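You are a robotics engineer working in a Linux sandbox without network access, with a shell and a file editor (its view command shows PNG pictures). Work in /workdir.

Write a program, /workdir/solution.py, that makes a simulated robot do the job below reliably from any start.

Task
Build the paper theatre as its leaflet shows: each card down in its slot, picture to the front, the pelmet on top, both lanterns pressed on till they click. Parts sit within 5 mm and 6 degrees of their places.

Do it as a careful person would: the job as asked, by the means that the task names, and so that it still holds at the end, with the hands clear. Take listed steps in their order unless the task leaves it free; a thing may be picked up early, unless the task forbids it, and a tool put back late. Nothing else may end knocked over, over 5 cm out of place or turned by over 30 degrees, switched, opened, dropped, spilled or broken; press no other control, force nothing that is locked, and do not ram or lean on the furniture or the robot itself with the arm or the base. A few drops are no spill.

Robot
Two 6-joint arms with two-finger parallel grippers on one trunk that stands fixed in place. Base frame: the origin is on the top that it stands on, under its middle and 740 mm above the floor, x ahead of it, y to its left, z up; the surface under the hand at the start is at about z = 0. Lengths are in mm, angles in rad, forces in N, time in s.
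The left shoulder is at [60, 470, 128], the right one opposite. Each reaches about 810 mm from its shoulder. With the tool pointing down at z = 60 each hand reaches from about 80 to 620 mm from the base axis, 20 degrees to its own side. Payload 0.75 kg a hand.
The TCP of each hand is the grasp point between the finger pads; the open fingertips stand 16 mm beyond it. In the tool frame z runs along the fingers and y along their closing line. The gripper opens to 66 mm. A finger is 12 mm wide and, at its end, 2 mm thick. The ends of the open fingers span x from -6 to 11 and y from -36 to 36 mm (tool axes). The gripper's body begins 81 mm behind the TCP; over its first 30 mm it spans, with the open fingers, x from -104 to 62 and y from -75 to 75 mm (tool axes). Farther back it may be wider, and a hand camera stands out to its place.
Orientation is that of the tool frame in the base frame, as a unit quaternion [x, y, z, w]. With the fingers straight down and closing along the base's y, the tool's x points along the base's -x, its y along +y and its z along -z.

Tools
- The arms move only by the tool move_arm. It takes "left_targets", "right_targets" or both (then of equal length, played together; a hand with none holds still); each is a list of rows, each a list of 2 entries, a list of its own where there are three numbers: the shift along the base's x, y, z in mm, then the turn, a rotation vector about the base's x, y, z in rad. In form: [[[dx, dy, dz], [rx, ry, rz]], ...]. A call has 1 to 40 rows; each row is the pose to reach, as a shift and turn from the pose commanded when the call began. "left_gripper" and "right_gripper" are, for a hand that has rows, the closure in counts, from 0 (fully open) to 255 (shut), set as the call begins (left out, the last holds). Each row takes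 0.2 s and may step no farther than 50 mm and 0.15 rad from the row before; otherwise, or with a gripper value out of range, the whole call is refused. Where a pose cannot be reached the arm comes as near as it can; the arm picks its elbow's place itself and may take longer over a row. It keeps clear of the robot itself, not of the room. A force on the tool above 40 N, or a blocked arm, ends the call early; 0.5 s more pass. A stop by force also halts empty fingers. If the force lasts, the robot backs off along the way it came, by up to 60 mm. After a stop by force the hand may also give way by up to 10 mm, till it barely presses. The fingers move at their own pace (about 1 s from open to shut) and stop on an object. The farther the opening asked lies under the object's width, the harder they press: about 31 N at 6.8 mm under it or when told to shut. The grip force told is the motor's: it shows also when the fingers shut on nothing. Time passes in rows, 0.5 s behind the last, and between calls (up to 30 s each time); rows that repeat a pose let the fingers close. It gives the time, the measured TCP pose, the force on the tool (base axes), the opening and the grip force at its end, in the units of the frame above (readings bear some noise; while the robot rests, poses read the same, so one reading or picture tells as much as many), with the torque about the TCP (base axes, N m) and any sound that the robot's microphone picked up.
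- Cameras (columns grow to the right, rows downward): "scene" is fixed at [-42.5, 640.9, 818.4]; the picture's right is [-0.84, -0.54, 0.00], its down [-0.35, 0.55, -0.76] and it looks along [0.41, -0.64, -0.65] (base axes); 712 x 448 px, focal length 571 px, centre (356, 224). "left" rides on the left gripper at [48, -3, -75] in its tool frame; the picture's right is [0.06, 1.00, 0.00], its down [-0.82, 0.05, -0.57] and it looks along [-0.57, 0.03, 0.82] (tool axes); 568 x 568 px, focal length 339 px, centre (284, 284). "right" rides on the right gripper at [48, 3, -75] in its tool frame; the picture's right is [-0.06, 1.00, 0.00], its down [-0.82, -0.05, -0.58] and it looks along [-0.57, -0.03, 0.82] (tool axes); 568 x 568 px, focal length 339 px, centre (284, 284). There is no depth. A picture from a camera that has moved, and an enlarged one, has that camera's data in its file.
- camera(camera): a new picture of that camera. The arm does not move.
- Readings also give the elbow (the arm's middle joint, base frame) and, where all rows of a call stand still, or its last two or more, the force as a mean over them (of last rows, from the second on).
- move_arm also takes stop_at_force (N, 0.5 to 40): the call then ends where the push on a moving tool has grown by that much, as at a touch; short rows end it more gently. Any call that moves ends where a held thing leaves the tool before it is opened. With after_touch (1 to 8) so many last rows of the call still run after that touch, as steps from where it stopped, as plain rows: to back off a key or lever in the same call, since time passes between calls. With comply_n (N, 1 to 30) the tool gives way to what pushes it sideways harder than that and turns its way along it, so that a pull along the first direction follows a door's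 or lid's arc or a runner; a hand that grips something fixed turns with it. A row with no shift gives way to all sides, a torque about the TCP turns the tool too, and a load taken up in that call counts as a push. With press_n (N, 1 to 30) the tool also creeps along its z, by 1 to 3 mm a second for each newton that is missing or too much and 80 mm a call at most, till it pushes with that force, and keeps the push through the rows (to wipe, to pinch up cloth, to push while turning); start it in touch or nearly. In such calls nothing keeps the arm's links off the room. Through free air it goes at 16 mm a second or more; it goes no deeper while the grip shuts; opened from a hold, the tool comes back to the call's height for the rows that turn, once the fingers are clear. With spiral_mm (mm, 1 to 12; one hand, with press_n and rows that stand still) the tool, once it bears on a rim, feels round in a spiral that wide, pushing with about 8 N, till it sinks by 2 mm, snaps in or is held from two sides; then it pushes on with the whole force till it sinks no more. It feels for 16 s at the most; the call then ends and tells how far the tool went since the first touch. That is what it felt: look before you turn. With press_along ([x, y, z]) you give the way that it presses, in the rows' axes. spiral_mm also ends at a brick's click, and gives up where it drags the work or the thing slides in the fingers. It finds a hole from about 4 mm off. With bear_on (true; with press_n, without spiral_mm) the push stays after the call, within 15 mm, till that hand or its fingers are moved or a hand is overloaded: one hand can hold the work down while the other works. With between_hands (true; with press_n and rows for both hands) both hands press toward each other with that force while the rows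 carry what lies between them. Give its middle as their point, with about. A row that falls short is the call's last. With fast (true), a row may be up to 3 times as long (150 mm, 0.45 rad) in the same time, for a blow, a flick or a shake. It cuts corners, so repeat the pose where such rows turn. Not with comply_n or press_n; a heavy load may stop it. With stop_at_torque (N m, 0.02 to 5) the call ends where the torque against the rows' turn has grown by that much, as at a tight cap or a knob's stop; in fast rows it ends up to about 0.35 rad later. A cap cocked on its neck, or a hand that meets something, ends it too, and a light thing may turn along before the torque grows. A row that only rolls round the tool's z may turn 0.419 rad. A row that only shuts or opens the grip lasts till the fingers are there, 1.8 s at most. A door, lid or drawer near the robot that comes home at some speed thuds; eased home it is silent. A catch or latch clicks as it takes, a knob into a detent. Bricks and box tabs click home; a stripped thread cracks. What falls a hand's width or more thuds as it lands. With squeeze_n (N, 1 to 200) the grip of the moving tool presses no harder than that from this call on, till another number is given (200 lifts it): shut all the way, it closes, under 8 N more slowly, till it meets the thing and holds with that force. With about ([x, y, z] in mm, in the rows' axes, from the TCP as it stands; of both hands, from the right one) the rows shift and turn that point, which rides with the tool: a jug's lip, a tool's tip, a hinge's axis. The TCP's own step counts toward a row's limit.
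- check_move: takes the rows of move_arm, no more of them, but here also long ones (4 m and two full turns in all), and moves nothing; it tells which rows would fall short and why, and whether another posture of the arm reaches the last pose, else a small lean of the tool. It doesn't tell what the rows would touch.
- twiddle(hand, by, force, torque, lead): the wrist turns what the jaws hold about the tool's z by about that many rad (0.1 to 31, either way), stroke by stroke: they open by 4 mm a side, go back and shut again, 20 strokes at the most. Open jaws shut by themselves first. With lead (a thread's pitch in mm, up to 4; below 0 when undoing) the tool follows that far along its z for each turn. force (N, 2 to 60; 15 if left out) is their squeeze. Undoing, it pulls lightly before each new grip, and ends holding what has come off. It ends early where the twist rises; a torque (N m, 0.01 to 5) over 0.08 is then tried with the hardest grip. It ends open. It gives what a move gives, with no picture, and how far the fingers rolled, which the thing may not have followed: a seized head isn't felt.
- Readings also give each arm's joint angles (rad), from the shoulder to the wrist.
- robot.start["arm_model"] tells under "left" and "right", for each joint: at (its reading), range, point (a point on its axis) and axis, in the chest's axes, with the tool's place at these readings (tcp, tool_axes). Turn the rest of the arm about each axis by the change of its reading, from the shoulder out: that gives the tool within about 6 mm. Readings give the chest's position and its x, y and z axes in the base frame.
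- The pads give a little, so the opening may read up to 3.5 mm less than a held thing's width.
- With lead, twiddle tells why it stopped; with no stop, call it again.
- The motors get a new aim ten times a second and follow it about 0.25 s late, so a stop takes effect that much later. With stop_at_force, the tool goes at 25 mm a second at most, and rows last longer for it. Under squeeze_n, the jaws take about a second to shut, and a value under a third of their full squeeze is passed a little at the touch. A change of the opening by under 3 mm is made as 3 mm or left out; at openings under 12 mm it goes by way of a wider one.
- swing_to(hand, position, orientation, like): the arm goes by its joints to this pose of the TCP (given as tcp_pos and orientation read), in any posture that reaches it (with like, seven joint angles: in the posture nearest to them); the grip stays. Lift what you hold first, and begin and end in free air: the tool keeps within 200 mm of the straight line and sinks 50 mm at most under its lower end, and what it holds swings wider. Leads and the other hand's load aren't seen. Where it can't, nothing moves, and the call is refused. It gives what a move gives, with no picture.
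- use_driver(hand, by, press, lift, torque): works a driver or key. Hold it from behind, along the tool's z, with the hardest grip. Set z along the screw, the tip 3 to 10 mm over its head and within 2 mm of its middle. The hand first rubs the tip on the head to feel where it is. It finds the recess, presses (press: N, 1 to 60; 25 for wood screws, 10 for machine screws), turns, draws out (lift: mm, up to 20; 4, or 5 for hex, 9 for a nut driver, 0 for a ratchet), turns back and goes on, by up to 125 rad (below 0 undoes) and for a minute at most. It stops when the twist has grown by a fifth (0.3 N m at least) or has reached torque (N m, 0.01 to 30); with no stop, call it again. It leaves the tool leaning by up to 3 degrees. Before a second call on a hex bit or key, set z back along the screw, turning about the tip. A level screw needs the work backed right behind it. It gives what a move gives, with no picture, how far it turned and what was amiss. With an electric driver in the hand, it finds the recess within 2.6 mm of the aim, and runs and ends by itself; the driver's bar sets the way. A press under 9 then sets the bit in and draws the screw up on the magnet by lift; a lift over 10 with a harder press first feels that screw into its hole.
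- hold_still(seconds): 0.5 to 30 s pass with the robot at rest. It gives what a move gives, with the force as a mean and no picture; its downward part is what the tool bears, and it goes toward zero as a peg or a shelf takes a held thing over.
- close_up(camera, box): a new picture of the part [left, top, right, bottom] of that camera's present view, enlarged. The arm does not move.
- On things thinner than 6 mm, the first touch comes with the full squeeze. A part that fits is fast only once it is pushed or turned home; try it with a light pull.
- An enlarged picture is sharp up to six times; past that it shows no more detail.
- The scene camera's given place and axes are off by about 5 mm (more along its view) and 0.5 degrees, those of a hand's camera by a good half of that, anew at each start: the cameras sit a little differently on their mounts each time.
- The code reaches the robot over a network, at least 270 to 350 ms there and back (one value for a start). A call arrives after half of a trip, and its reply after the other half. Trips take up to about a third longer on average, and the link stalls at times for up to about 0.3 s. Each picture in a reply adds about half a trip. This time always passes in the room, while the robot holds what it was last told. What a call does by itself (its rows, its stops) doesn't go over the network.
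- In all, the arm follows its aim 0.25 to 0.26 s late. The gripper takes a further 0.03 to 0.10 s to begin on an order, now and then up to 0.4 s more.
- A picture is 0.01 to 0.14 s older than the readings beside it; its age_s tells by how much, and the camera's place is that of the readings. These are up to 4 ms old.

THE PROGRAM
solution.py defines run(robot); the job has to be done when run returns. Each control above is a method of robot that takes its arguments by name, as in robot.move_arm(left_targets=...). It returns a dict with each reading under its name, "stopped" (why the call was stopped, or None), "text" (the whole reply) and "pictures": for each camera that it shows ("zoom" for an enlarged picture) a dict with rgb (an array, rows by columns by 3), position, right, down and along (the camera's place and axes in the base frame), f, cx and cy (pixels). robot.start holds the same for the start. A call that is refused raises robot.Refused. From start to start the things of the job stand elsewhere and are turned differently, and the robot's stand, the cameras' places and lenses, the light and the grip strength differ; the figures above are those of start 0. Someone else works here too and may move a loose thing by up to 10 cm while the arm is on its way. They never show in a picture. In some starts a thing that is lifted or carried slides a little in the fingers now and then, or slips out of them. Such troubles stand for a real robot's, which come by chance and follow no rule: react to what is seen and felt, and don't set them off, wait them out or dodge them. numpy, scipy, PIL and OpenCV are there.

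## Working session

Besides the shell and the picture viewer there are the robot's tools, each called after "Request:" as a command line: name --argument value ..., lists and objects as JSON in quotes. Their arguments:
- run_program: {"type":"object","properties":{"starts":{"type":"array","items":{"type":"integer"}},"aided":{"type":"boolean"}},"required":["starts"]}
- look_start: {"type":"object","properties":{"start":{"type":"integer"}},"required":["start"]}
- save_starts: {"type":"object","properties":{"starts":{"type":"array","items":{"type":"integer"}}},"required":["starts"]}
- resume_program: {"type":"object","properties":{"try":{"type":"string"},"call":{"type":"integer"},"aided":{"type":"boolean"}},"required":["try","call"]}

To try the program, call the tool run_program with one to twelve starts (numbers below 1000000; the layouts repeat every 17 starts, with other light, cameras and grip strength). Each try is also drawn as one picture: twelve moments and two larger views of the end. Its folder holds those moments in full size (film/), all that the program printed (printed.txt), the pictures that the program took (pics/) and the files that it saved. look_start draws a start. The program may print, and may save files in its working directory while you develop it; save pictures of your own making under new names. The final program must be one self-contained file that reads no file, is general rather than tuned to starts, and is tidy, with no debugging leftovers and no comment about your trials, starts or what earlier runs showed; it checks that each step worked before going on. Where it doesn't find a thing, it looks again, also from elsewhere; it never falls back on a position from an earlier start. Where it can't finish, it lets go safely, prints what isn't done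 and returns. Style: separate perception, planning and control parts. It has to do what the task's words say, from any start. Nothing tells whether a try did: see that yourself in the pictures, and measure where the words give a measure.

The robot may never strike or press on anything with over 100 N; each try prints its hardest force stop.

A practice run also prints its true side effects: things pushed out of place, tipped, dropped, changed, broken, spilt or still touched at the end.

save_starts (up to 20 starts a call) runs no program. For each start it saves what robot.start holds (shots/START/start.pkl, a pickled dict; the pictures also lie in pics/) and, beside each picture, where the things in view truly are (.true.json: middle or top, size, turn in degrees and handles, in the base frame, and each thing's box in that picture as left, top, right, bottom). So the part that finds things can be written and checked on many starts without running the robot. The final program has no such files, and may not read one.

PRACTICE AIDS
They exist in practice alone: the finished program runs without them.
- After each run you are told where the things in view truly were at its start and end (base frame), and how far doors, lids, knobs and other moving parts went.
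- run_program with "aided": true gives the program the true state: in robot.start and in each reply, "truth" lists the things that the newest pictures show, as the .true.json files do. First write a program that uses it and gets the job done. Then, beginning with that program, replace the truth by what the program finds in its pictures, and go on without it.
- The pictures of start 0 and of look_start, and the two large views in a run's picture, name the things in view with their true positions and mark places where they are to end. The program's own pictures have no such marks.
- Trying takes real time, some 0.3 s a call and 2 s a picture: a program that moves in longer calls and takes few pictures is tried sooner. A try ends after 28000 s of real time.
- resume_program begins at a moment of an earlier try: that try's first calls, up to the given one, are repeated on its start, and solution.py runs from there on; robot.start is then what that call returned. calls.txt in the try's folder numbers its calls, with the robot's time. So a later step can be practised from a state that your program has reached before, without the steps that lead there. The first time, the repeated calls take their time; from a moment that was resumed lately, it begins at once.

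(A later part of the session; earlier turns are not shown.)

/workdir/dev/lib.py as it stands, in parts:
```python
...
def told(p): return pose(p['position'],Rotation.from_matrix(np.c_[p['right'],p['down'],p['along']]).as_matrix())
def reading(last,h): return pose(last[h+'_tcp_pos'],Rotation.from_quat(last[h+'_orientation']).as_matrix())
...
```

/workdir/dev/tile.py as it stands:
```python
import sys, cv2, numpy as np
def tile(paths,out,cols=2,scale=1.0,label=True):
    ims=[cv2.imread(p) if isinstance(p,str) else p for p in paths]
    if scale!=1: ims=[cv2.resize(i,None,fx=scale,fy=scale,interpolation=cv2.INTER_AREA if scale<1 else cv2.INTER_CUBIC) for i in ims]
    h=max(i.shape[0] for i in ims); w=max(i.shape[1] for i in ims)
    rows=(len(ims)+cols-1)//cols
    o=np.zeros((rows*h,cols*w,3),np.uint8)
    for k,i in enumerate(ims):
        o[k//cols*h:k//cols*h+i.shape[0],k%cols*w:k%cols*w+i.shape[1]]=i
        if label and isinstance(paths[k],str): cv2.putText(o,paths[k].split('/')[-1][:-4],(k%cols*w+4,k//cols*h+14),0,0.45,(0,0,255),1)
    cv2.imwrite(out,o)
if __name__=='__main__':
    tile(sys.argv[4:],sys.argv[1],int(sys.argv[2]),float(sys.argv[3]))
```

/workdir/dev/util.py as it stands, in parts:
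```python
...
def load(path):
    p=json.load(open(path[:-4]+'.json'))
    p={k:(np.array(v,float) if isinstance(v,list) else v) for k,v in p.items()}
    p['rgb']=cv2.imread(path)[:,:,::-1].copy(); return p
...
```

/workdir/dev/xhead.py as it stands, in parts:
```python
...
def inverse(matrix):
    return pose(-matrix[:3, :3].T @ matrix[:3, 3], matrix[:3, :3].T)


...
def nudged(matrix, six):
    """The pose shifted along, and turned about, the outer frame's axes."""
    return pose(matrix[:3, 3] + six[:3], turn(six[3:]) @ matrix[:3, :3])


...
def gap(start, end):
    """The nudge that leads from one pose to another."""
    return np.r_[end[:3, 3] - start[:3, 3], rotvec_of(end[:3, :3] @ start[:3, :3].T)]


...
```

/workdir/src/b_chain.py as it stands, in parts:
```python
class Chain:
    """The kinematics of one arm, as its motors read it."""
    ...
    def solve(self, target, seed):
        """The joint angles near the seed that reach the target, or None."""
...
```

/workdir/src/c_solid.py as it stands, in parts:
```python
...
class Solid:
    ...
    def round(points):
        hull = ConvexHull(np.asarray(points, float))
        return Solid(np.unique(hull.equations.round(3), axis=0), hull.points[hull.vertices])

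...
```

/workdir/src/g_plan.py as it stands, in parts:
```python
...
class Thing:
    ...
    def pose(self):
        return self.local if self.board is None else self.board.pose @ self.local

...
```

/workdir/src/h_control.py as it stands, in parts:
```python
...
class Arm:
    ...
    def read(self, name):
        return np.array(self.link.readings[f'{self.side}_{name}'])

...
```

```bash
cd /workdir && cat src/i_job.py dev/devtail.py dev/build.py dev/lib.py dev/fake.py dev/lg.py
```

```text
# ======================================================================================================
# The job
# ======================================================================================================

SURVEY_VIEWS = 7
LOOKOUTS = [('right', 290, -110), ('left', 290, 110), ('right', 330, -330), ('left', 330, 330)]


def note(*words):
    pass


class Builder:
    def __init__(self, robot):
        link = Link(robot)
        self.arms = {side: Arm(link, side) for side in ARM_SIGN}
        self.world = World()
        self.racks = {}
        self.cards = {}

    def other(self, arm):
        return self.arms['left' if arm.side == 'right' else 'right']

    def arm_beside(self, where):
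        return self.arms['left' if where[1, 3] > self.world.stage.pose[1, 3] else 'right']

    def hiders(self, viewer, *without):
        """What may stand in this arm's line of sight."""
        other = self.other(viewer)
        return (self.world.solids(self.world.stage, *self.racks.values(), *without) + [TRUNK]
                + finger_solids(viewer.tool, viewer.opening) + hand_solids(other.tool, other.opening))

    # ---------------------------------------------------------------------------------- getting about

    def rise(self, arm):
        high = raised(arm.tool, self.world.ceiling())
        if high[2, 3] - arm.tool[2, 3] > 15:
            arm.follow([high])

    def park(self, arm):
        parked = pose([260, ARM_SIGN[arm.side] * 520, 290], np.c_[-X, Y, -Z])
        self.travel(arm, posture(arm.calibration, parked), make_way=False)

    def travel(self, arm, goal, opening=FULL_OPENING, make_way=True):
        """Takes an empty hand over everything to this posture; the other arm makes way if it must."""
        path, other = route(self.world, arm.calibration, arm.joints, goal), self.other(arm)
        passed = np.vstack([arm_points(arm.calibration, joints) for joints in path[::2] + [goal]])
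        if make_way and not apart(passed, arm_points(other.calibration, other.joints)):
            self.park(other)
        closure = int(round(255 * (1 - opening / FULL_OPENING)))
        reply = arm.drive(path, **{f'{arm.side}_gripper': closure})
        note('travel', arm.side, goal, 'off', 1e3 * (arm.joints - goal), reply['stopped'])
        if reply['stopped'] or np.abs(arm.joints - goal).max() > 0.1:
            raise Trouble(f'the {arm.side} arm was stopped on its way: {reply["stopped"]}')

    # ---------------------------------------------------------------------------------- getting to know the table

    def find_stage(self):
        for side, x, y in LOOKOUTS:
            arm, near = self.arms[side], placement(x, y, 0, STAGE_TOP)
            self.travel(arm, posture(arm.calibration, looking(arm.calibration, near[:3, 3], 35 * ARM_SIGN[side], 68, 430, 8)))
            found = discover_stage(arm.look()[0], near)
            if found is not None:
                return placement(*found[:2, 3], rotvec_of(found[:3, :3])[2], STAGE_TOP)
        raise Trouble('the stage is nowhere in sight')

    def calibrate(self, arm, stage):
        """Learns the arm's errors from views of the stage. Gives the stage's pose as this arm has it."""
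        calibration, sightings, mounted = arm.calibration, [], False
        for goal in survey_postures(self.world, calibration, ARM_SIGN[arm.side], stage):
            self.travel(arm, goal)
            view, joints = arm.look()
            mounted = mounted or calibration.learn_mount(view, arm.opening)
            view.camera = calibration.camera(joints)
            seen = sight_stage(view, stage, finger_solids(arm.tool, arm.opening)) if mounted else None
            if seen is None:
                note('not seen', mounted)
                continue
            sightings.append((joints, *seen))
            stage, misfits = calibration.learn_arm(sightings, stage)
            note('calibrate', arm.side, stage[:3, 3], misfits)
            if len(sightings) == SURVEY_VIEWS:
                return stage
        raise Trouble(f'the {arm.side} camera does not see the stage well enough')

    def survey(self):
        self.park(self.arms['left'])
        rough = self.find_stage()
        right, left = self.arms['right'], self.arms['left']
        stage = self.calibrate(right, rough)
        stage_for_left = self.calibrate(left, stage)
        left.calibration.base = stage @ inverse(stage_for_left) @ left.calibration.base
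        self.world.stage = Thing(STAGE, stage)
        self.world.things.append(self.world.stage)
        self.find_racks()

    def rack_edges(self, number):
        edges = RACK.rim
        for card, rack, slot, _ in CARD_STEPS:
            if rack == number:
                edges += card.edges[::4].moved(pose([*slot, 0]))
        return edges

    def find_racks(self):
        for side, aside in (('left', 240), ('right', -240), ('left', 400), ('right', -400)):
            arm, near = self.arms[side], self.world.stage.pose @ pose([20, aside, RACK_TOP - STAGE_TOP])
            goal = next(vantages(self.world, arm.calibration, RACK.rim.moved(near), []), None)
            if goal is None:
                continue
            self.travel(arm, goal)
            view = arm.look()[0]
            for number in {0, 1} - set(self.racks):
                found, share = find_board(view, self.rack_edges(number), near, 160, 21)
                note('rack', number, found[:3, 3], share)
                if share > 0.45:
                    self.racks[number] = Thing(RACK, found)
            if len(self.racks) == 2:
                break
        else:
            raise Trouble('the racks are not in sight')
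        self.cards = [Thing(card, pose([*slot, 0]), self.racks[rack]) for card, rack, slot, _ in CARD_STEPS]
        self.world.things += list(self.racks.values()) + self.cards
        self.world.surveyed = True

    # ---------------------------------------------------------------------------------- cards

    def find_card(self, part):
        arm = self.arm_beside(part.pose)
        edges = part.kind.edges.moved(part.pose)
        hiders = self.world.solids(part, part.board)
        for goal in itertools.islice(vantages(self.world, arm.calibration, edges, hiders), 0, 9, 3):
            self.travel(arm, goal)
            view = arm.look(np.r_[edges.points - 40, edges.points + 40])[0]
            found, share = find_standing(view, part.kind, part.pose, self.hiders(arm, part))
            note('card', part.kind.name, gap(part.pose, found) * [1, 1, 1, 57, 57, 57], share)
            if share > 0.6:
                return
        raise Trouble(f'the {part.kind.name} is not in its rack')

    def place_card(self, part, slot):
        world, card = self.world, part.kind
        self.find_card(part)
        goal = world.stage.pose @ slot
        transfer = plan_transfer(world, {side: arm.calibration for side, arm in self.arms.items()}, part, goal)
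        arm = self.arms[transfer.side]
        viewer = self.other(arm)
        note('plan', arm.side, 'tilt', np.degrees(np.arccos(-transfer.hold[2, 2])), inverse(transfer.hold)[:3, 3], transfer.height)
        hover = shifted(goal, Z * (TAB_DEPTH + HOVER))
        hiders = world.solids(part, world.stage) + hand_solids(transfer.tool(hover), 3)
        vantage = next(vantages(world, viewer.calibration, card.edges.moved(hover), hiders, transfer.placing))
        if apart(arm_points(viewer.calibration, vantage), transfer.taking):
            self.travel(viewer, vantage)
        elif not apart(arm_points(viewer.calibration, viewer.joints), np.r_[transfer.taking, transfer.placing]):
            self.park(viewer)

        taking = transfer.tool(part.pose)
        self.travel(arm, posture(arm.calibration, raised(taking, world.ceiling())), CARD_OPENING + 5)
        tips = apply(transfer.hold, [0, 0, 0])
        above = shifted(taking, Z * (card.height - apply(inverse(transfer.hold), FINGERTIP)[2] + 10))
        arm.follow([above])
        note('above', gap(arm.tool, above) * [1, 1, 1, 57, 57, 57])
        arm.settle(above, FINGERTIP, [1, 1.5, 3], 1.0, 3)
        arm.follow([taking], step=12)
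        note('taking', gap(arm.tool, taking) * [1, 1, 1, 57, 57, 57])
        arm.settle(taking, FINGERTIP, [0.8, 1.5, 1.2], 0.7, 3)
        note('taking', gap(arm.tool, taking) * [1, 1, 1, 57, 57, 57])
        arm.grip(0, 3)
        note('gripped', arm.opening, gap(arm.tool, taking) * [1, 1, 1, 57, 57, 57], arm.read('gripper_force'))
        held = inverse(arm.tool) @ part.pose
        slide = gap(np.eye(4), inverse(transfer.hold) @ held)
        transfer.hold = transfer.hold @ twist(slide * [0, 1, 1, 1, 0, 0])
        arm.follow([shifted(taking, Z * 18)], step=6, free=False)
        arm.follow([transfer.aloft(part.pose), transfer.aloft(goal), transfer.tool(shifted(hover, Z * 14))], step=30)
        world.things.remove(part)
        if np.abs(viewer.joints - vantage).max() > 0.1:
            self.travel(viewer, vantage, make_way=False)
        tab = lambda: apply(transfer.hold, [0, 0, -TAB_DEPTH])
        for attempt in range(3):
            arm.follow([transfer.tool(shifted(hover, Z * 3))], step=5)
            view = viewer.look(apply(hover, box([-30, 30], [-card.tab / 2 - 45, card.tab / 2 + 45], [-30, card.height + 10])))[0]
            stage, share = find_board(view, visible(view, stage_edges(view, world.stage.pose), world.stage.pose, self.hiders(viewer)), world.stage.pose, 4, 0)
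            note('stage', gap(world.stage.pose, stage) * [1, 1, 1, 57, 57, 57], share)
            hold, share = find_held(view, card, arm.tool, transfer.hold, self.hiders(viewer))
            note('held', gap(np.eye(4), inverse(transfer.hold) @ hold) * [1, 1, 1, 57, 57, 57], share)
            own = arm.look()[0]
            stage, share = find_board(own, visible(own, stage_edges(own, world.stage.pose), world.stage.pose, self.hiders(arm)), world.stage.pose, 4, 0)
            note('own stage', gap(world.stage.pose, stage) * [1, 1, 1, 57, 57, 57], share)
            transfer.hold = hold
            yaw = min(1.0, np.degrees(0.8 / card.tab))
            for _ in range(6):
                done = arm.settle(transfer.tool(hover), tab(), [0.35, 0.6, 1.5], [1, 0.8, yaw], 1)
                note('  settle', gap(arm.tool @ hold @ pose(-Z * 12), hover @ pose(-Z * 12)) * [1, 1, 1, 57, 57, 57], 1e3 * arm.play)
                if done:
                    break
            part_way = transfer.tool(shifted(goal, Z * 5))
            arm.follow([part_way], step=3, free=False)
            note('  enter', gap(arm.tool @ hold @ pose(-Z * 12), goal @ pose(-Z * 7)) * [1, 1, 1, 57, 57, 57], arm.read('contact_force'))
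            if (arm.tool @ hold)[2, 3] - goal[2, 3] < 8:
                break
        arm.follow([transfer.tool(shifted(goal, -Z * 1.5))], step=4, free=False)
        note('  home', gap(arm.tool @ hold, goal) * [1, 1, 1, 57, 57, 57], arm.read('contact_force'))
        arm.grip(CARD_OPENING, 2)
        part.board, part.local = world.stage, slot
        world.things.append(part)
        arm.follow([shifted(arm.tool, Z * 30)], step=8, free=False)
        self.rise(arm)
        view = viewer.look(apply(hover, box([-30, 30], [-card.tab / 2 - 45, card.tab / 2 + 45], [-30, card.height + 10])))[0]
        found, share = find_standing(view, card, goal, self.hiders(viewer, part))
        note('placed', card.name, gap(goal, found) * [1, 1, 1, 57, 57, 57], share)

    def build(self):
        self.survey()
        for part, (_, _, _, slot) in zip(self.cards, CARD_STEPS):
            self.place_card(part, pose([*slot, 0]))


def run(robot):
    Builder(robot).build()


# ---------------------------------------------------------------- development wrapper
import pickle as _pickle, traceback as _traceback
np.set_printoptions(precision=2, suppress=True, linewidth=200)
_LOG, _NOTES = [], []


def note(*words):
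    _NOTES.append(f'[{len(_LOG)}] ' + ' '.join(f'{w:.2f}' if isinstance(w, (float, np.floating)) else str(w) for w in words))


def _strip(reply):
    reply = dict(reply)
    if reply.get('pictures'):
        reply['pictures'] = {k: {**p, 'rgb': cv2.imencode('.png', p['rgb'])[1]} for k, p in reply['pictures'].items()}
    return reply


class _Recorder:
    def __init__(self, robot):
        self._robot, self.start, self.Refused = robot, robot.start, robot.Refused

    def __getattr__(self, name):
        def call(**arguments):
            reply = getattr(self._robot, name)(**arguments)
            _LOG.append((name, arguments, _strip(reply)))
            return reply
        return call


_run = run


def run(robot):
    try:
        _run(_Recorder(robot))
    except BaseException:
        print(_traceback.format_exc()[-900:])
    finally:
        _pickle.dump((_strip(robot.start), _LOG), open('log.pkl', 'wb'))
        open('notes.txt', 'w').write('\n'.join(_NOTES) + '\n')
"""python3 dev/build.py [final] [extra.py]: concatenates src/*.py into solution.py (final: without note() lines and wrapper)"""
import glob, re, sys
parts=[open(f).read().strip('\n') for f in sorted(glob.glob('/workdir/src/*.py'))]
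text='\n\n\n'.join(parts)+'\n'
if 'final' in sys.argv:
    text=text.replace('def note(*words):\n    pass\n\n\n','')
    text=''.join(l for l in text.splitlines(True) if not re.match(r'\s*note\(',l))
else:
    for f in sys.argv[1:]: text+='\n\n'+open(f).read()
    text+=open('/workdir/dev/devtail.py').read()
compile(text,'solution.py','exec')
open('/workdir/solution.py','w').write(text)
print(len(text.splitlines()),'lines')
import glob, pickle, sys, json, os
sys.path.insert(0,'/workdir/dev')
for _f in sorted(glob.glob('/workdir/src/*.py')): exec(compile(open(_f).read(),_f,'exec'))
from tile import tile
np.set_printoptions(precision=2,suppress=True,linewidth=170)
def told(p): return pose(p['position'],Rotation.from_matrix(np.c_[p['right'],p['down'],p['along']]).as_matrix())
def reading(last,h): return pose(last[h+'_tcp_pos'],Rotation.from_quat(last[h+'_orientation']).as_matrix())
def draw(view,px,k=1,col=(0,255,0),im=None,gain=1.3):
    if im is None: im=cv2.resize(np.clip(view.rgb*gain,0,255).astype(np.uint8)[:,:,::-1],None,fx=k,fy=k,interpolation=cv2.INTER_CUBIC).copy()
    for u,v in px:
        if abs(u)<5000 and abs(v)<5000: cv2.circle(im,(int((u*k-.5)*16),int((v*k-.5)*16)),14,col,-1,cv2.LINE_AA,4)
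    return im
def show(im,name='view/a.png'): cv2.imwrite(name,im[:,:,::-1])
"""Dry run of the planner with perfect arms: python3 dev/fake.py"""
exec(open('/workdir/dev/lib.py').read())
import time
st=pickle.load(open('shots/12/start.pkl','rb'))
class R: start=st
b=Builder(R); cal={s:a.calibration for s,a in b.arms.items()}
for S in ((299,-160),(249,-60),(249,-160)):
    w=World(); w.stage=Thing(STAGE,placement(*S,0,22)); racks=[Thing(RACK,placement(S[0]+20,S[1]+d,0,16)) for d in(238,-238)]
    cards=[Thing(c,pose([*s,0]),racks[r]) for c,r,s,_ in CARD_STEPS]; w.things=[w.stage]+racks+cards
    print(S)
    for s in cal:
        Q=list(survey_postures(w,cal[s],ARM_SIGN[s],w.stage.pose)); print('  ',s,len(Q),np.std(Q[:7],0),[int(np.linalg.norm(cal[s].camera(q)[:3,3]-w.stage.pose[:3,3])) for q in Q[:7]])
    w.surveyed=True
    for p,(c,_,_,slot) in zip(cards,CARD_STEPS):
        t0=time.time(); goal=w.stage.pose@pose([*slot,0])
        try: t=plan_transfer(w,cal,p,goal)
        except Trouble as e: print(e); continue
        t1=time.time(); g=inverse(t.hold); o='left' if t.side=='right' else 'right'; hover=shifted(goal,Z*16)
        room=[clearance(swept(hand_skin(CARD_OPENING),[x@g,raised(x@g,w.ceiling())]),w.obstacles(p)) for x in(p.pose,goal)]
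        hid=w.solids(p,w.stage)+hand_solids(t.tool(hover),3)
        q=next(vantages(w,cal[o],c.edges.moved(hover),hid,t.placing)); eye=cal[o].camera(q)[:3,3]; d=eye-hover[:3,3]
        print(f'   {c.name:14s}{t.side:6s} tilt {np.degrees(np.arccos(-t.hold[2,2])):3.0f} tip',apply(g,FINGERTIP).round(),'h',t.height,'room',np.array(room),'elbow',posture(cal[t.side],goal@g)[2].round(2),'eye',eye.round(),'az %.0f seen %.2f'%(np.degrees(np.arctan2(d[1],-d[0])),c.edges.moved(hover).seen_from(eye,hid).mean()),apart(arm_points(cal[o],q),t.taking),'%.1f %.1f'%(t1-t0,time.time()-t1))
        p.board,p.local=w.stage,pose([*slot,0])
import pickle,sys,numpy as np
st,L=pickle.load(open(sys.argv[1]+'/log.pkl','rb'))
for i in map(int,sys.argv[2:]):
    n,k,r=L[i-1]; print(i,n,{a:(np.array(b).reshape(-1,6).round(2) if 'targets' in a else b) for a,b in k.items()}); print(r['text'][:1500])
```

```bash
cd /workdir && cat runs/009_start12/notes.txt && cat runs/009_start12/calls.txt | cut -c1-200 | tail -30; cat runs/009_start12/printed.txt; ls runs/009_start12 runs/009_start12/film; python3 - <<'E'
import pickle,numpy as np
st=pickle.load(open('shots/12/start.pkl','rb'))
print(st.keys())
print(st['arm_model']['right'])
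print(st['text'])
E
```

```text
[1] travel left [-0.24 -0.48  1.82 -0.    1.8  -0.25] off [-10.78  -8.9   -7.45   2.56   6.67  -6.17] None
[2] travel right [ 1.12 -0.01  1.2   0.05  2.03  0.46] off [ 4.63 14.06 -6.63 -1.52  4.92  6.24] None
[4] travel right [ 0.75 -0.15  1.84  0.11  1.32 -0.73] off [-10.   -15.72  15.05  15.81  -3.12 -11.1 ] None
[5] calibrate right [ 294.67 -101.8    22.  ] [0.01]
[6] travel right [ 1.46 -0.49  2.23 -0.34  0.96  1.76] off [ 23.06  -2.57  -8.82 -32.97  16.25  30.55] None
[7] calibrate right [ 296.13 -100.6    22.  ] [0.16 0.14]
[9] travel right [-0.14 -0.06  1.82  0.7   1.46 -2.78] off [-14.65  29.6  -16.9   10.77  10.    -7.31] None
[10] calibrate right [ 296.14 -101.     22.  ] [0.93 1.16 0.88]
[11] travel right [ 2.18 -0.76  2.37 -0.68  1.7   0.74] off [ 12.58 -38.63  11.18   6.28 -16.27 -17.49] None
[12] calibrate right [ 295.92 -101.28   22.  ] [2.34 1.39 1.49 1.76]
[13] travel right [-0.27 -0.73  2.36  0.67  1.7  -0.89] off [ 2252.17   -32.37   -78.88 -1229.25    64.79  1409.72] stopped in row 6 (right hand): the arm was blocked; the commanded pose is now the measured one
1 2.2 s move_arm
2 5.3 s move_arm
3 5.6 s camera
4 10.2 s move_arm
5 10.5 s camera
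6 17.1 s move_arm
7 17.4 s camera
8 26.7 s move_arm
9 28.6 s move_arm
10 28.9 s camera
11 37.4 s move_arm
12 37.8 s camera
13 40.2 s move_arm
Traceback (most recent call last):
  File "solution.py", line 1257, in run
    _run(_Recorder(robot))
    ~~~~^^^^^^^^^^^^^^^^^^
  File "solution.py", line 1220, in run
    Builder(robot).build()
    ~~~~~~~~~~~~~~~~~~~~^^
  File "solution.py", line 1214, in build
    self.survey()
    ~~~~~~~~~~~^^
  File "solution.py", line 1092, in survey
    stage = self.calibrate(right, rough)
  File "solution.py", line 1073, in calibrate
    self.travel(arm, goal)
    ~~~~~~~~~~~^^^^^^^^^^^
  File "solution.py", line 1056, in travel
    raise Trouble(f'the {arm.side} arm was stopped on its way: {reply["stopped"]}')
<run_path>.Trouble: the right arm was stopped on its way: stopped in row 6 (right hand): the arm was blocked; the commanded pose is now the measured one

runs/009_start12:
calls.txt
film
film.png
log.pkl
notes.txt
pics
printed.txt
solution.py

runs/009_start12/film:
00_0s.png
01_5s.png
02_5s.png
03_11s.png
04_11s.png
05_17s.png
06_17s.png
07_27s.png
08_27s.png
09_37s.png
10_37s.png
11_40s.png
dict_keys(['stopped', 'text', 'clock', 'left_tcp_pos', 'left_orientation', 'left_contact_force', 'left_moment', 'left_gripper_width', 'left_gripper_force', 'left_joint angles', 'left_elbow', 'right_tcp_pos', 'right_orientation', 'right_contact_force', 'right_moment', 'right_gripper_width', 'right_gripper_force', 'right_joint angles', 'right_elbow', 'chest position', 'chest axes', 'pictures', 'arm_model'])
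{'at': [0.25011, -0.06161, 0.0, 1.48894, -0.00105, 1.72508, 0.24731], 'range': [[-3.05433, 3.05433], [-1.81514, 1.22173], [0.0, 0.0], [0.03491, 3.10669], [-3.05433, 3.05433], [-1.8326, 2.19911], [-3.05433, 3.05433]], 'point': [[60.0, -470.0, -48.0], [60.0, -470.0, 0.0], [60.0, -470.0, 0.0], [99.7, -459.9, 303.1], [291.5, -410.9, 331.7], [387.4, -386.4, 346.0], [386.3, -386.8, 241.3]], 'axis': [[0.0, 0.0, 1.0], [-0.2475, 0.9689, 0.0], [0.0, 0.0, 0.0], [-0.2475, 0.9689, 0.0], [0.959, 0.2449, 0.1429], [-0.2473, 0.9689, -0.0011], [-0.0103, -0.0038, -0.9999]], 'slides': [False, False, False, False, False, False, False], 'tcp': [385.4, -387.1, 146.3], 'tool_axes': [[-1.0, -0.0018, 0.0095], [-0.0018, 1.0, -0.0038], [-0.0095, -0.0038, -0.9999]]}
clock: 0.0
left_tcp_pos: [396.5, 470.1, 269.9]
left_orientation: [0.001, 1.0, -0.001, -0.005]
left_contact_force: [0.9, -0.4, 0.5]
left_moment: [0.0, -0.03, 0.03]
left_gripper_width: 65.9
left_gripper_force: 0.0
left_joint angles: [-0.002, -0.061, 0.0, 1.503, 0.002, 1.71, -0.003]
left_elbow: [100.9, 469.7, 431.1]
right_tcp_pos: [385.4, -387.3, 274.3]
right_orientation: [-0.001, 1.0, -0.002, -0.004]
right_contact_force: [-0.3, -1.1, -0.5]
right_moment: [-0.04, -0.05, -0.02]
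right_gripper_width: 65.9
right_gripper_force: 0.2
right_joint angles: [0.25, -0.061, 0.0, 1.489, -0.002, 1.724, 0.248]
right_elbow: [99.9, -460.1, 431.1]
chest position: [0.0, 0.0, 127.9]
chest axes: [[1.0, 0.0, 0.0], [0.0, 1.0, 0.0], [0.0, 0.0, 1.0]]
```

View /workdir/start0/pics/000_scene.png

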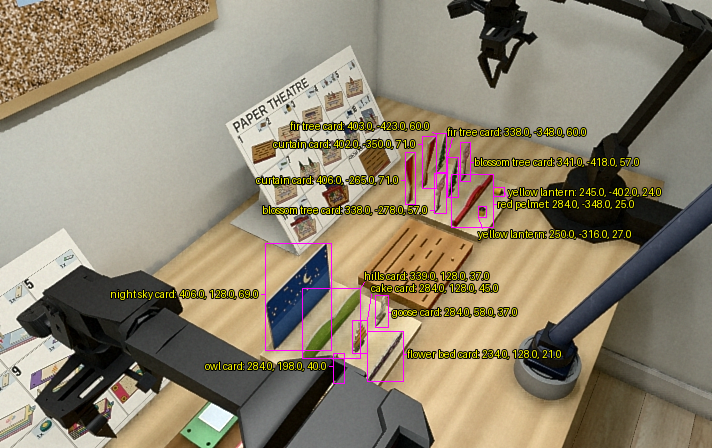

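```bash
cd /workdir && cat > dev/r1.py <<'E'
exec(open('/workdir/dev/lib.py').read())
st,L=pickle.load(open('runs/009_start12/log.pkl','rb'))
ch={s:Chain(st['arm_model'][s],pose(st['chest position'])) for s in ('left','right')}
cmd={s:reading(st,s) for s in ch}; last=st
for i,(n,k,r) in enumerate(L):
    if n!='move_arm': continue
    for s in ch:
        if s+'_targets' in k:
            row=np.array(k[s+'_targets'][-1]).ravel(); cmd[s]=nudged(cmd[s],row)
            q=np.array(r[s+'_joint angles'])[ch[s].moving]; q0=np.array(last[s+'_joint angles'])[ch[s].moving]
            qc=ch[s].solve(cmd[s],q); qr=ch[s].solve(reading(r,s),q)
            print(i+1,s,len(k[s+'_targets']),'cart',gap(cmd[s],reading(r,s))*[1,1,1,57,57,57],'q-cmd',1e3*(qr-qc) if qc is not None else None,'q-solved',1e3*(q-qr),'dq',q-q0)
            print('     ',r['text'].split('\n')[0][:200])
    last=r
E
python3 dev/r1.py
```

```text
1 left 7 cart [ 2.02  1.45  2.29 -0.22 -0.16  0.26] q-cmd [ -8.78   8.1  -13.45   4.56   3.67  -3.17] q-solved [ 0.74 -0.48  0.57 -0.36 -1.79 -0.9 ] dq [-0.25 -0.43  0.31  0.    0.1  -0.25]
      clock: 2.2
2 right 11 cart [-0.61 -0.77  1.12 -0.01 -0.22 -0.1 ] q-cmd [ 2.65 -2.93 -0.65 -3.53  1.94  3.25] q-solved [ 0.38 -1.47  3.45  0.18 -3.3   1.76] dq [ 0.87  0.06 -0.29  0.05  0.31  0.22]
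      clock: 5.3
4 right 14 cart [-1.    0.79 -5.81 -0.36  1.4  -0.13] q-cmd [-3.37 15.33  2.42 12.29  4.8  -1.87] q-solved [ 1.33  0.78 -0.99 -2.42  0.73  2.04] dq [-0.38 -0.17  0.66  0.07 -0.72 -1.21]
      clock: 10.2
6 right 26 cart [-1.25 -0.2  -2.03 -1.14 -0.32 -0.47] q-cmd [ 15.69  12.76  -6.4  -16.69  21.05  22.68] q-solved [ 0.05  0.15 -0.42 -1.25 -0.13 -0.21] dq [ 0.74 -0.32  0.37 -0.49 -0.34  2.53]
      clock: 17.1
8 right 40 cart [-3.92  0.65  0.61 -0.14  1.41  0.42] q-cmd [ 3.2   2.56 -5.93 -5.58 25.   13.66] q-solved [ 0.34 -0.41  1.15  0.17  0.35  1.35] dq [-1.48  0.41 -0.37  0.99  0.45 -4.17]
      clock: 26.7
9 right 5 cart [-2.61  1.02 -0.27 -0.14  1.75  0.41] q-cmd [  5.04   8.36 -11.3   -9.92  25.05  21.37] q-solved [ 0.83 -1.39  1.75  0.25 -1.68 -1.46] dq [-0.15  0.04 -0.04  0.1   0.04 -0.42]
      clock: 28.6
11 right 36 cart [-2.56  0.93  3.09 -0.01  0.03  0.56] q-cmd [ 13.63   3.73 -12.11   0.36   8.79  -2.12] q-solved [ 1.15  0.89  1.01 -0.81 -1.47 -0.32] dq [ 2.34 -0.76  0.58 -1.39  0.22  3.52]
      clock: 37.4
13 right 28 cart [-89.18  50.94  19.98 -45.42 -46.72  30.4 ] q-cmd [ 2269.8    -62.64   -90.98 -1228.89    79.57  1413.59] q-solved [ 1.33  0.59  1.62 -0.94  0.48  1.55] dq [-0.21  0.03 -0.1   0.12  0.08 -0.2 ]
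      clock: 40.2
```

```bash
cd /workdir && cat > dev/r2.py <<'E'
exec(open('/workdir/dev/lib.py').read())
st,L=pickle.load(open('runs/009_start12/log.pkl','rb'))
m=inverse(reading(st,'right'))@told(st['pictures']['right'])
last=st
for i,(n,k,r) in enumerate(L):
    if n=='camera':
        print(i+1,gap(reading(last,'right'),told(r['pictures']['right'])@inverse(m))*[1,1,1,57,57,57], list(r.keys()))
    else: last=r
print(L[3][2]['text']); print(L[5][2]['text']); print(L[7][2]['text'])
print(np.array(L[3][1]['right_targets']).reshape(-1,6).round(3))
E
python3 dev/r2.py; cat dev/xarm.py; cat dev/e3.py dev/e4.py
```

```text
3 [ 0.52  0.5   0.07  0.12 -0.19 -0.01] ['stopped', 'text', 'taken', 'pictures']
5 [ 1.33  1.47  0.24  0.02 -0.2   0.01] ['stopped', 'text', 'taken', 'pictures']
7 [-0.03 -0.33 -0.39 -0.04 -0.13  0.02] ['stopped', 'text', 'taken', 'pictures']
10 [ 0.48  2.17  1.25  0.21 -0.16  0.06] ['stopped', 'text', 'taken', 'pictures']
12 [ 0.82  1.32  1.    0.11 -0.17  0.07] ['stopped', 'text', 'taken', 'pictures']
clock: 10.2
left_tcp_pos: [256.6, 521.0, 293.1]
left_orientation: [-0.002, 1.0, 0.0, 0.004]
left_contact_force: [6.6, -0.1, 4.5]
left_moment: [0.08, -0.14, 0.02]
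left_gripper_width: 65.9
left_gripper_force: 0.2
left_joint angles: [-0.257, -0.492, 0.0, 1.82, 0.002, 1.808, -0.253]
left_elbow: [-25.9, 447.0, 421.0]
right_tcp_pos: [291.7, -226.4, 202.8]
right_orientation: [-0.662, 0.744, 0.06, 0.071]
right_contact_force: [10.2, 12.1, 4.7]
right_moment: [-0.18, 0.31, -0.02]
right_gripper_width: 65.9
right_gripper_force: 0.0
right_joint angles: [0.742, -0.166, 0.0, 1.852, 0.119, 1.314, -0.735]
right_elbow: [67.0, -464.0, 434.2]
right joints allow a turn about the tool's z of: [3.665, -2.269]
chest position: [0.0, 0.0, 127.9]
chest axes: [[1.0, 0.0, 0.0], [0.0, 1.0, 0.0], [0.0, 0.0, 1.0]]
clock: 17.1
left_tcp_pos: [256.1, 521.1, 293.0]
left_orientation: [-0.002, 1.0, -0.001, 0.004]
left_contact_force: [4.8, 0.4, 2.2]
left_moment: [0.06, -0.07, 0.06]
left_gripper_width: 65.9
left_gripper_force: 0.0
left_joint angles: [-0.257, -0.494, 0.0, 1.82, 0.002, 1.808, -0.253]
left_elbow: [-27.0, 447.1, 420.0]
right_tcp_pos: [146.7, -182.0, 204.2]
right_orientation: [0.083, 0.958, 0.226, 0.158]
right_contact_force: [1.9, 12.2, 5.3]
right_moment: [-0.31, 0.11, -0.11]
right_gripper_width: 65.9
right_gripper_force: 0.0
right_joint angles: [1.48, -0.49, 0.0, 2.218, -0.374, 0.972, 1.794]
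right_elbow: [52.1, -557.9, 420.9]
right joints allow a turn about the tool's z of: [1.222, -4.712]
chest position: [0.0, 0.0, 127.9]
chest axes: [[1.0, 0.0, 0.0], [0.0, 1.0, 0.0], [0.0, 0.0, 1.0]]
clock: 26.7
left_tcp_pos: [255.7, 520.9, 293.1]
left_orientation: [-0.002, 1.0, -0.001, 0.004]
left_contact_force: [3.3, 1.2, 0.9]
left_moment: [0.07, -0.05, 0.02]
left_gripper_width: 65.9
left_gripper_force: 0.0
left_joint angles: [-0.257, -0.496, 0.0, 1.822, 0.003, 1.808, -0.253]
left_elbow: [-27.0, 447.1, 420.0]
right_tcp_pos: [388.9, -356.1, 208.9]
right_orientation: [0.862, -0.407, -0.134, -0.27]
right_contact_force: [-13.7, 1.1, -5.6]
right_moment: [-0.17, -0.24, -0.17]
right_gripper_width: 65.9
right_gripper_force: 0.0
right_joint angles: [-0.002, -0.075, 0.0, 1.845, 0.62, 1.421, -2.372]
right_elbow: [97.0, -470.0, 431.9]
right joints allow a turn about the tool's z of: [5.411, -0.524]
chest position: [0.0, 0.0, 127.9]
chest axes: [[1.0, 0.0, 0.0], [0.0, 1.0, 0.0], [0.0, 0.0, 1.0]]
[[  -1.99   -6.91    7.6     0.03   -0.01    0.  ]
 [   7.8    -6.68   -3.35    0.05   -0.01    0.07]
 [  17.49   -7.19  -14.44    0.08   -0.01    0.14]
 [  27.02   -8.44  -25.65    0.1    -0.02    0.2 ]
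 [  36.37  -10.41  -36.98    0.13   -0.03    0.27]
 [  45.48  -13.12  -48.38    0.15   -0.04    0.34]
 [  54.31  -16.53  -59.86    0.17   -0.05    0.4 ]
 [  62.83  -20.65  -71.38    0.19   -0.07    0.47]
 [  70.99  -25.45  -82.94    0.21   -0.08    0.53]
 [  78.76  -30.91  -94.5     0.22   -0.1     0.59]
 [  86.09  -37.01 -106.06    0.24   -0.12    0.66]
 [  92.94  -43.74 -117.58    0.25   -0.15    0.72]
 [  99.29  -51.05 -129.07    0.25   -0.17    0.78]
 [  99.29  -51.05 -129.07    0.25   -0.17    0.78]]
class Link:
    def __init__(s,robot):
        s.r=robot; s.last=robot.start; s.log=[]
        chest=pose([0,0,128.])
        s.arms={h:XArm(s,h,Chain(robot.start['arm_model'][h],chest)) for h in('left','right')}
    def call(s,name,tag='',**k):
        r=getattr(s.r,name)(**k)
        if 'left_tcp_pos' in r: s.last=r
        s.log.append(dict(name=name,tag=tag,k=k,pictures=r.get('pictures'),last={a:b for a,b in s.last.items() if a not in('pictures','text')},text=r['text'],cmd={h:a.cmd.copy() for h,a in s.arms.items()}))
        return r
    def cam(s,c,tag=''): return s.call('camera',tag,camera=c)['pictures'][c]
    def zoom(s,c,box,tag=''): return s.call('close_up',tag,camera=c,box=[int(v) for v in box])['pictures']['zoom']
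    def zoomat(s,c,p,P,size,tag=''):
        d=np.array(P)-p['position']; z=d@p['along']; u=p['cx']+p['f']*(d@p['right'])/z; v=p['cy']+p['f']*(d@p['down'])/z
        H,W=p['rgb'].shape[:2]; r=min(H/2,size/2*p['f']/z); u=np.clip(u,r,W-r); v=np.clip(v,r,H-r)
        return s.zoom(c,[u-r,v-r,u+r,v+r],tag)
    def save(s): pickle.dump(dict(log=s.log,start=s.r.start),open('log.pkl','wb'))
class XArm:
    def __init__(s,l,h,ch):
        s.l,s.h,s.ch=l,h,ch; s.cmd=s.read()
        p=l.r.start['pictures'][h]
        s.mount=inverse(s.read())@pose(p['position'],Rotation.from_matrix(np.c_[p['right'],p['down'],p['along']]).as_matrix())
    def read(s): return pose(s.l.last[s.h+'_tcp_pos'],Rotation.from_quat(s.l.last[s.h+'_orientation']).as_matrix())
    def q(s): return s.ch.solve(s.read(),np.array(s.l.last[s.h+'_joint angles'])[s.ch.moving])
    def send(s,poses,tag='',**k):
        rows=[[gap(s.cmd,p)[:3].tolist(),gap(s.cmd,p)[3:].tolist()] for p in poses]
        s.cmd=poses[-1]
        return s.l.call('move_arm',tag,**{s.h+'_targets':rows},**k)
    def go(s,T,hold=1,step=45,tag='',**k):
        d=gap(s.cmd,T); n=max(1,int(np.ceil(np.linalg.norm(d[:3])/step)),int(np.ceil(np.linalg.norm(d[3:])/0.14)))
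        return s.send([nudged(s.cmd,d*i/n) for i in range(1,n+1)]+[T]*hold,tag,**k)
    def look(s,eye,target,lift=15):
        a=unit(np.array(target,float)-eye); r=unit(np.cross(Z,a)); R=np.c_[r,np.cross(a,r),a]@turn([-np.radians(lift),0,0])
        return pose(eye,R)@inverse(s.mount)
def tool(side,tilt=0.0,pitch=0.0):
    a=np.radians(side); x=np.array([np.cos(a),np.sin(a),0]); z=np.array([0,0,-1.]); y=np.cross(z,x)
    return turn([0,np.radians(pitch),0])@turn([np.radians(tilt),0,0])@np.c_[x,y,z]
def run(robot):
    l=Link(robot)
    try: body(l)
    finally: l.save()
def body(l):
    rng=np.random.default_rng(1)
    S=np.array([299,-110,20.])
    a=l.arms['right']
    T=pose(S+[0,0,110],tool(-90))
    a.go(T,tag='big'); q=a.ch.solve(T,a.q())
    for n,tag in((1,'fast'),(4,'mid'),(12,'slow')):
        for k in range(8):
            s=1 if k%2 else -1
            q0=a.ch.solve(a.cmd,a.q())
            q1=q+s*np.array([.02,.035,-.03,.03,.03,.03])
            a.send([a.ch.forward(q0+(q1-q0)*i/n) for i in range(1,n+1)]+[a.ch.forward(q1)]*2,tag=tag)
    l.call('hold_still','still',seconds=3)
    for k in range(24):
        q0=a.ch.solve(a.cmd,a.q()); q1=q0+(0.006 if k<12 else -0.006)
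        a.send([a.ch.forward(q0+(q1-q0)*i/3) for i in range(1,4)]+[a.ch.forward(q1)],tag='creep')
    for k in range(4):
        a.go(pose(S+[-50,-150,200],tool(180,20)),tag='away')
        a.go(a.ch.forward(q-0.03),tag='back'); a.go(T,step=3,tag='T')
    for k in range(3):
        l.call('swing_to','swing',hand='right',position=T[:3,3].tolist(),orientation=Rotation.from_matrix(T[:3,:3]).as_quat().tolist())
        a.cmd=T
        a.go(a.ch.forward(q-0.03),tag='back'); a.go(T,step=3,tag='T')
def body(l):
    things=l.r.start['truth']
    S=np.array([299,-110,20.])
    R,L=l.arms['right'],l.arms['left']
    L.go(pose([300,330,300],tool(180)))
    def shoot(a,eye,tgt,sel,lift=12):
        T=a.look(np.array(eye,float),tgt,lift); q=a.ch.solve(T,a.q()); print(a.h,eye,None if q is None else q.round(2))
        if q is None: return
        a.go(T,hold=3); p=l.cam(a.h,'full')
        for t in things:
            if sel(t): l.zoomat(a.h,p,t['centre'],max(t['size'])*1.15+15,t['name']+' %d'%t['centre'][1])
    right=lambda t:t['centre'][1]<-200
    shoot(R,[110,-290,230],[330,-290,50],right)
    shoot(R,[170,-250,250],[380,-330,50],right)
    shoot(R,[120,-230,130],[284,-320,25],lambda t:t['name'] in('red pelmet','yellow lantern'))
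    R.go(pose([250,-330,300],tool(180)))
    shoot(R,[200,-330,330],[330,-300,16],lambda t:False,lift=15)
    R.go(pose([150,-330,300],tool(180)))
    for g in(0,60,120,180,230,255,0):
        R.go(R.cmd,hold=6,right_gripper=g); l.cam('right','fing')
    left=lambda t:0<t['centre'][1]<300
    shoot(L,[110,100,230],[320,80,50],left)
    shoot(L,[90,110,130],[284,90,40],lambda t:left(t) and t['centre'][0]<300)
    shoot(L,[200,110,330],[320,80,16],lambda t:False)
    L.go(pose([200,250,300],tool(180)))
    for g in(0,60,120,180,230,255,0):
        L.go(L.cmd,hold=6,left_gripper=g); l.cam('left','fing')
    # the right gripper as the left camera sees it
    T=L.look(np.array([280,250,290.]),[300,-150,250],5); print(L.ch.solve(T,L.q()))
    R.go(pose([300,-150,190],tool(180)),right_gripper=200)
    L.go(pose([280,250,330],tool(90))); L.go(T,hold=3)
    for s in(180,-135,-90):
        R.go(pose([300,-150,190],tool(s)),hold=3); p=l.cam('left','grip'); l.zoomat('left',p,[300,-150,280],280,'gripz'); l.cam('scene','grip')
```

```bash
cd /workdir && python3 - <<'E'
import json,glob
for s in range(17):
    T={}
    for f in glob.glob(f'shots/{s}/pics/*.true.json'):
        d=json.load(open(f))
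        for t in (d if isinstance(d,list) else d.get('things',[])):
            T[(t['name'],tuple(t.get('centre',t.get('top',[0]))))]=t
    if s==0: print([k[0] for k in T]); print(list(T.values())[0])
    for k,t in T.items():
        if 'leaflet' in k[0] or 'stage' in k[0] or 'theatre' in k[0]: print(s,{a:b for a,b in t.items() if a not in('box',)})
E
```

```text
['flower bed card', 'goose card', 'owl card', 'cake card', 'hills card', 'night sky card', 'blossom tree card', 'blossom tree card', 'fir tree card', 'fir tree card', 'curtain card', 'curtain card', 'red pelmet', 'yellow lantern', 'yellow lantern', 'spacer strip']
{'name': 'flower bed card', 'centre': [234.0, 128.0, 21.0], 'size': [114.0, 3.0, 33.0], 'yaw': -90.0, 'tilt': 0, 'foot_top_z': [4.0, 37.0]}
1 {'name': 'theatre stage', 'centre': [299.0, -110.0, 15.0], 'size': [206.0, 150.0, 30.0], 'yaw': -90.0, 'tilt': 0, 'foot_top_z': [0.0, 30.0]}
2 {'name': 'theatre stage', 'centre': [299.0, -60.0, 15.0], 'size': [206.0, 150.0, 30.0], 'yaw': -90.0, 'tilt': 0, 'foot_top_z': [0.0, 30.0]}
3 {'name': 'theatre stage', 'centre': [249.0, -110.0, 15.0], 'size': [206.0, 150.0, 30.0], 'yaw': -90.0, 'tilt': 0, 'foot_top_z': [0.0, 30.0]}
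4 {'name': 'album leaflet', 'centre': [563.0, 500.0, 133.0], 'size': [420.0, 193.0, 265.0], 'yaw': -90.0, 'tilt': 0, 'foot_top_z': [0.0, 265.0]}
5 {'name': 'theatre stage', 'centre': [249.0, -60.0, 15.0], 'size': [206.0, 150.0, 30.0], 'yaw': -90.0, 'tilt': 0, 'foot_top_z': [0.0, 30.0]}
5 {'name': 'theatre leaflet', 'centre': [533.0, -123.0, 133.0], 'size': [420.0, 193.0, 265.0], 'yaw': -98.0, 'tilt': 0, 'foot_top_z': [0.0, 265.0]}
7 {'name': 'theatre leaflet', 'centre': [556.0, 19.0, 133.0], 'size': [420.0, 193.0, 265.0], 'yaw': -89.0, 'tilt': 0, 'foot_top_z': [0.0, 265.0]}
8 {'name': 'theatre stage', 'centre': [299.0, -60.0, 15.0], 'size': [206.0, 150.0, 30.0], 'yaw': -90.0, 'tilt': 0, 'foot_top_z': [0.0, 30.0]}
15 {'name': 'theatre stage', 'centre': [299.0, -110.0, 15.0], 'size': [206.0, 150.0, 30.0], 'yaw': -90.0, 'tilt': 0, 'foot_top_z': [0.0, 30.0]}
16 {'name': 'theatre stage', 'centre': [299.0, -60.0, 15.0], 'size': [206.0, 150.0, 30.0], 'yaw': -90.0, 'tilt': 0, 'foot_top_z': [0.0, 30.0]}
16 {'name': 'theatre leaflet', 'centre': [600.0, 8.0, 133.0], 'size': [420.0, 193.0, 265.0], 'yaw': -86.0, 'tilt': 0, 'foot_top_z': [0.0, 265.0]}
```

```bash
cd /workdir && ls view shots/0 shots/0/pics; ls runs/008_start12/pics | head -80
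```

```text
shots/0:
pics
start.pkl

shots/0/pics:
000_left.json
000_left.png
000_left.true.json
000_right.json
000_right.png
000_right.true.json
000_scene.json
000_scene.png
000_scene.true.json

view:
a.png
b.png
cards.png
sheet0.png
sheet1.png
sheet2.png
000_left.json
000_left.png
000_right.json
000_right.png
000_scene.json
000_scene.png
003_right.json
003_right.png
004_zoom.json
004_zoom.png
006_zoom.json
006_zoom.png
007_zoom.json
007_zoom.png
008_zoom.json
008_zoom.png
009_zoom.json
009_zoom.png
010_zoom.json
010_zoom.png
011_zoom.json
011_zoom.png
012_zoom.json
012_zoom.png
013_zoom.json
013_zoom.png
016_right.json
016_right.png
017_zoom.json
017_zoom.png
018_zoom.json
018_zoom.png
019_zoom.json
019_zoom.png
020_zoom.json
020_zoom.png
021_zoom.json
021_zoom.png
022_zoom.json
022_zoom.png
023_zoom.json
023_zoom.png
024_zoom.json
024_zoom.png
025_zoom.json
025_zoom.png
028_right.json
028_right.png
029_zoom.json
029_zoom.png
030_zoom.json
030_zoom.png
031_zoom.json
031_zoom.png
035_right.json
035_right.png
039_right.json
039_right.png
041_right.json
041_right.png
044_right.json
044_right.png
046_right.json
046_right.png
049_right.json
049_right.png
051_right.json
051_right.png
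054_right.json
054_right.png
056_left.json
056_left.png
057_zoom.json
057_zoom.png
058_zoom.json
058_zoom.png
059_zoom.json
059_zoom.png
061_zoom.json
061_zoom.png
```

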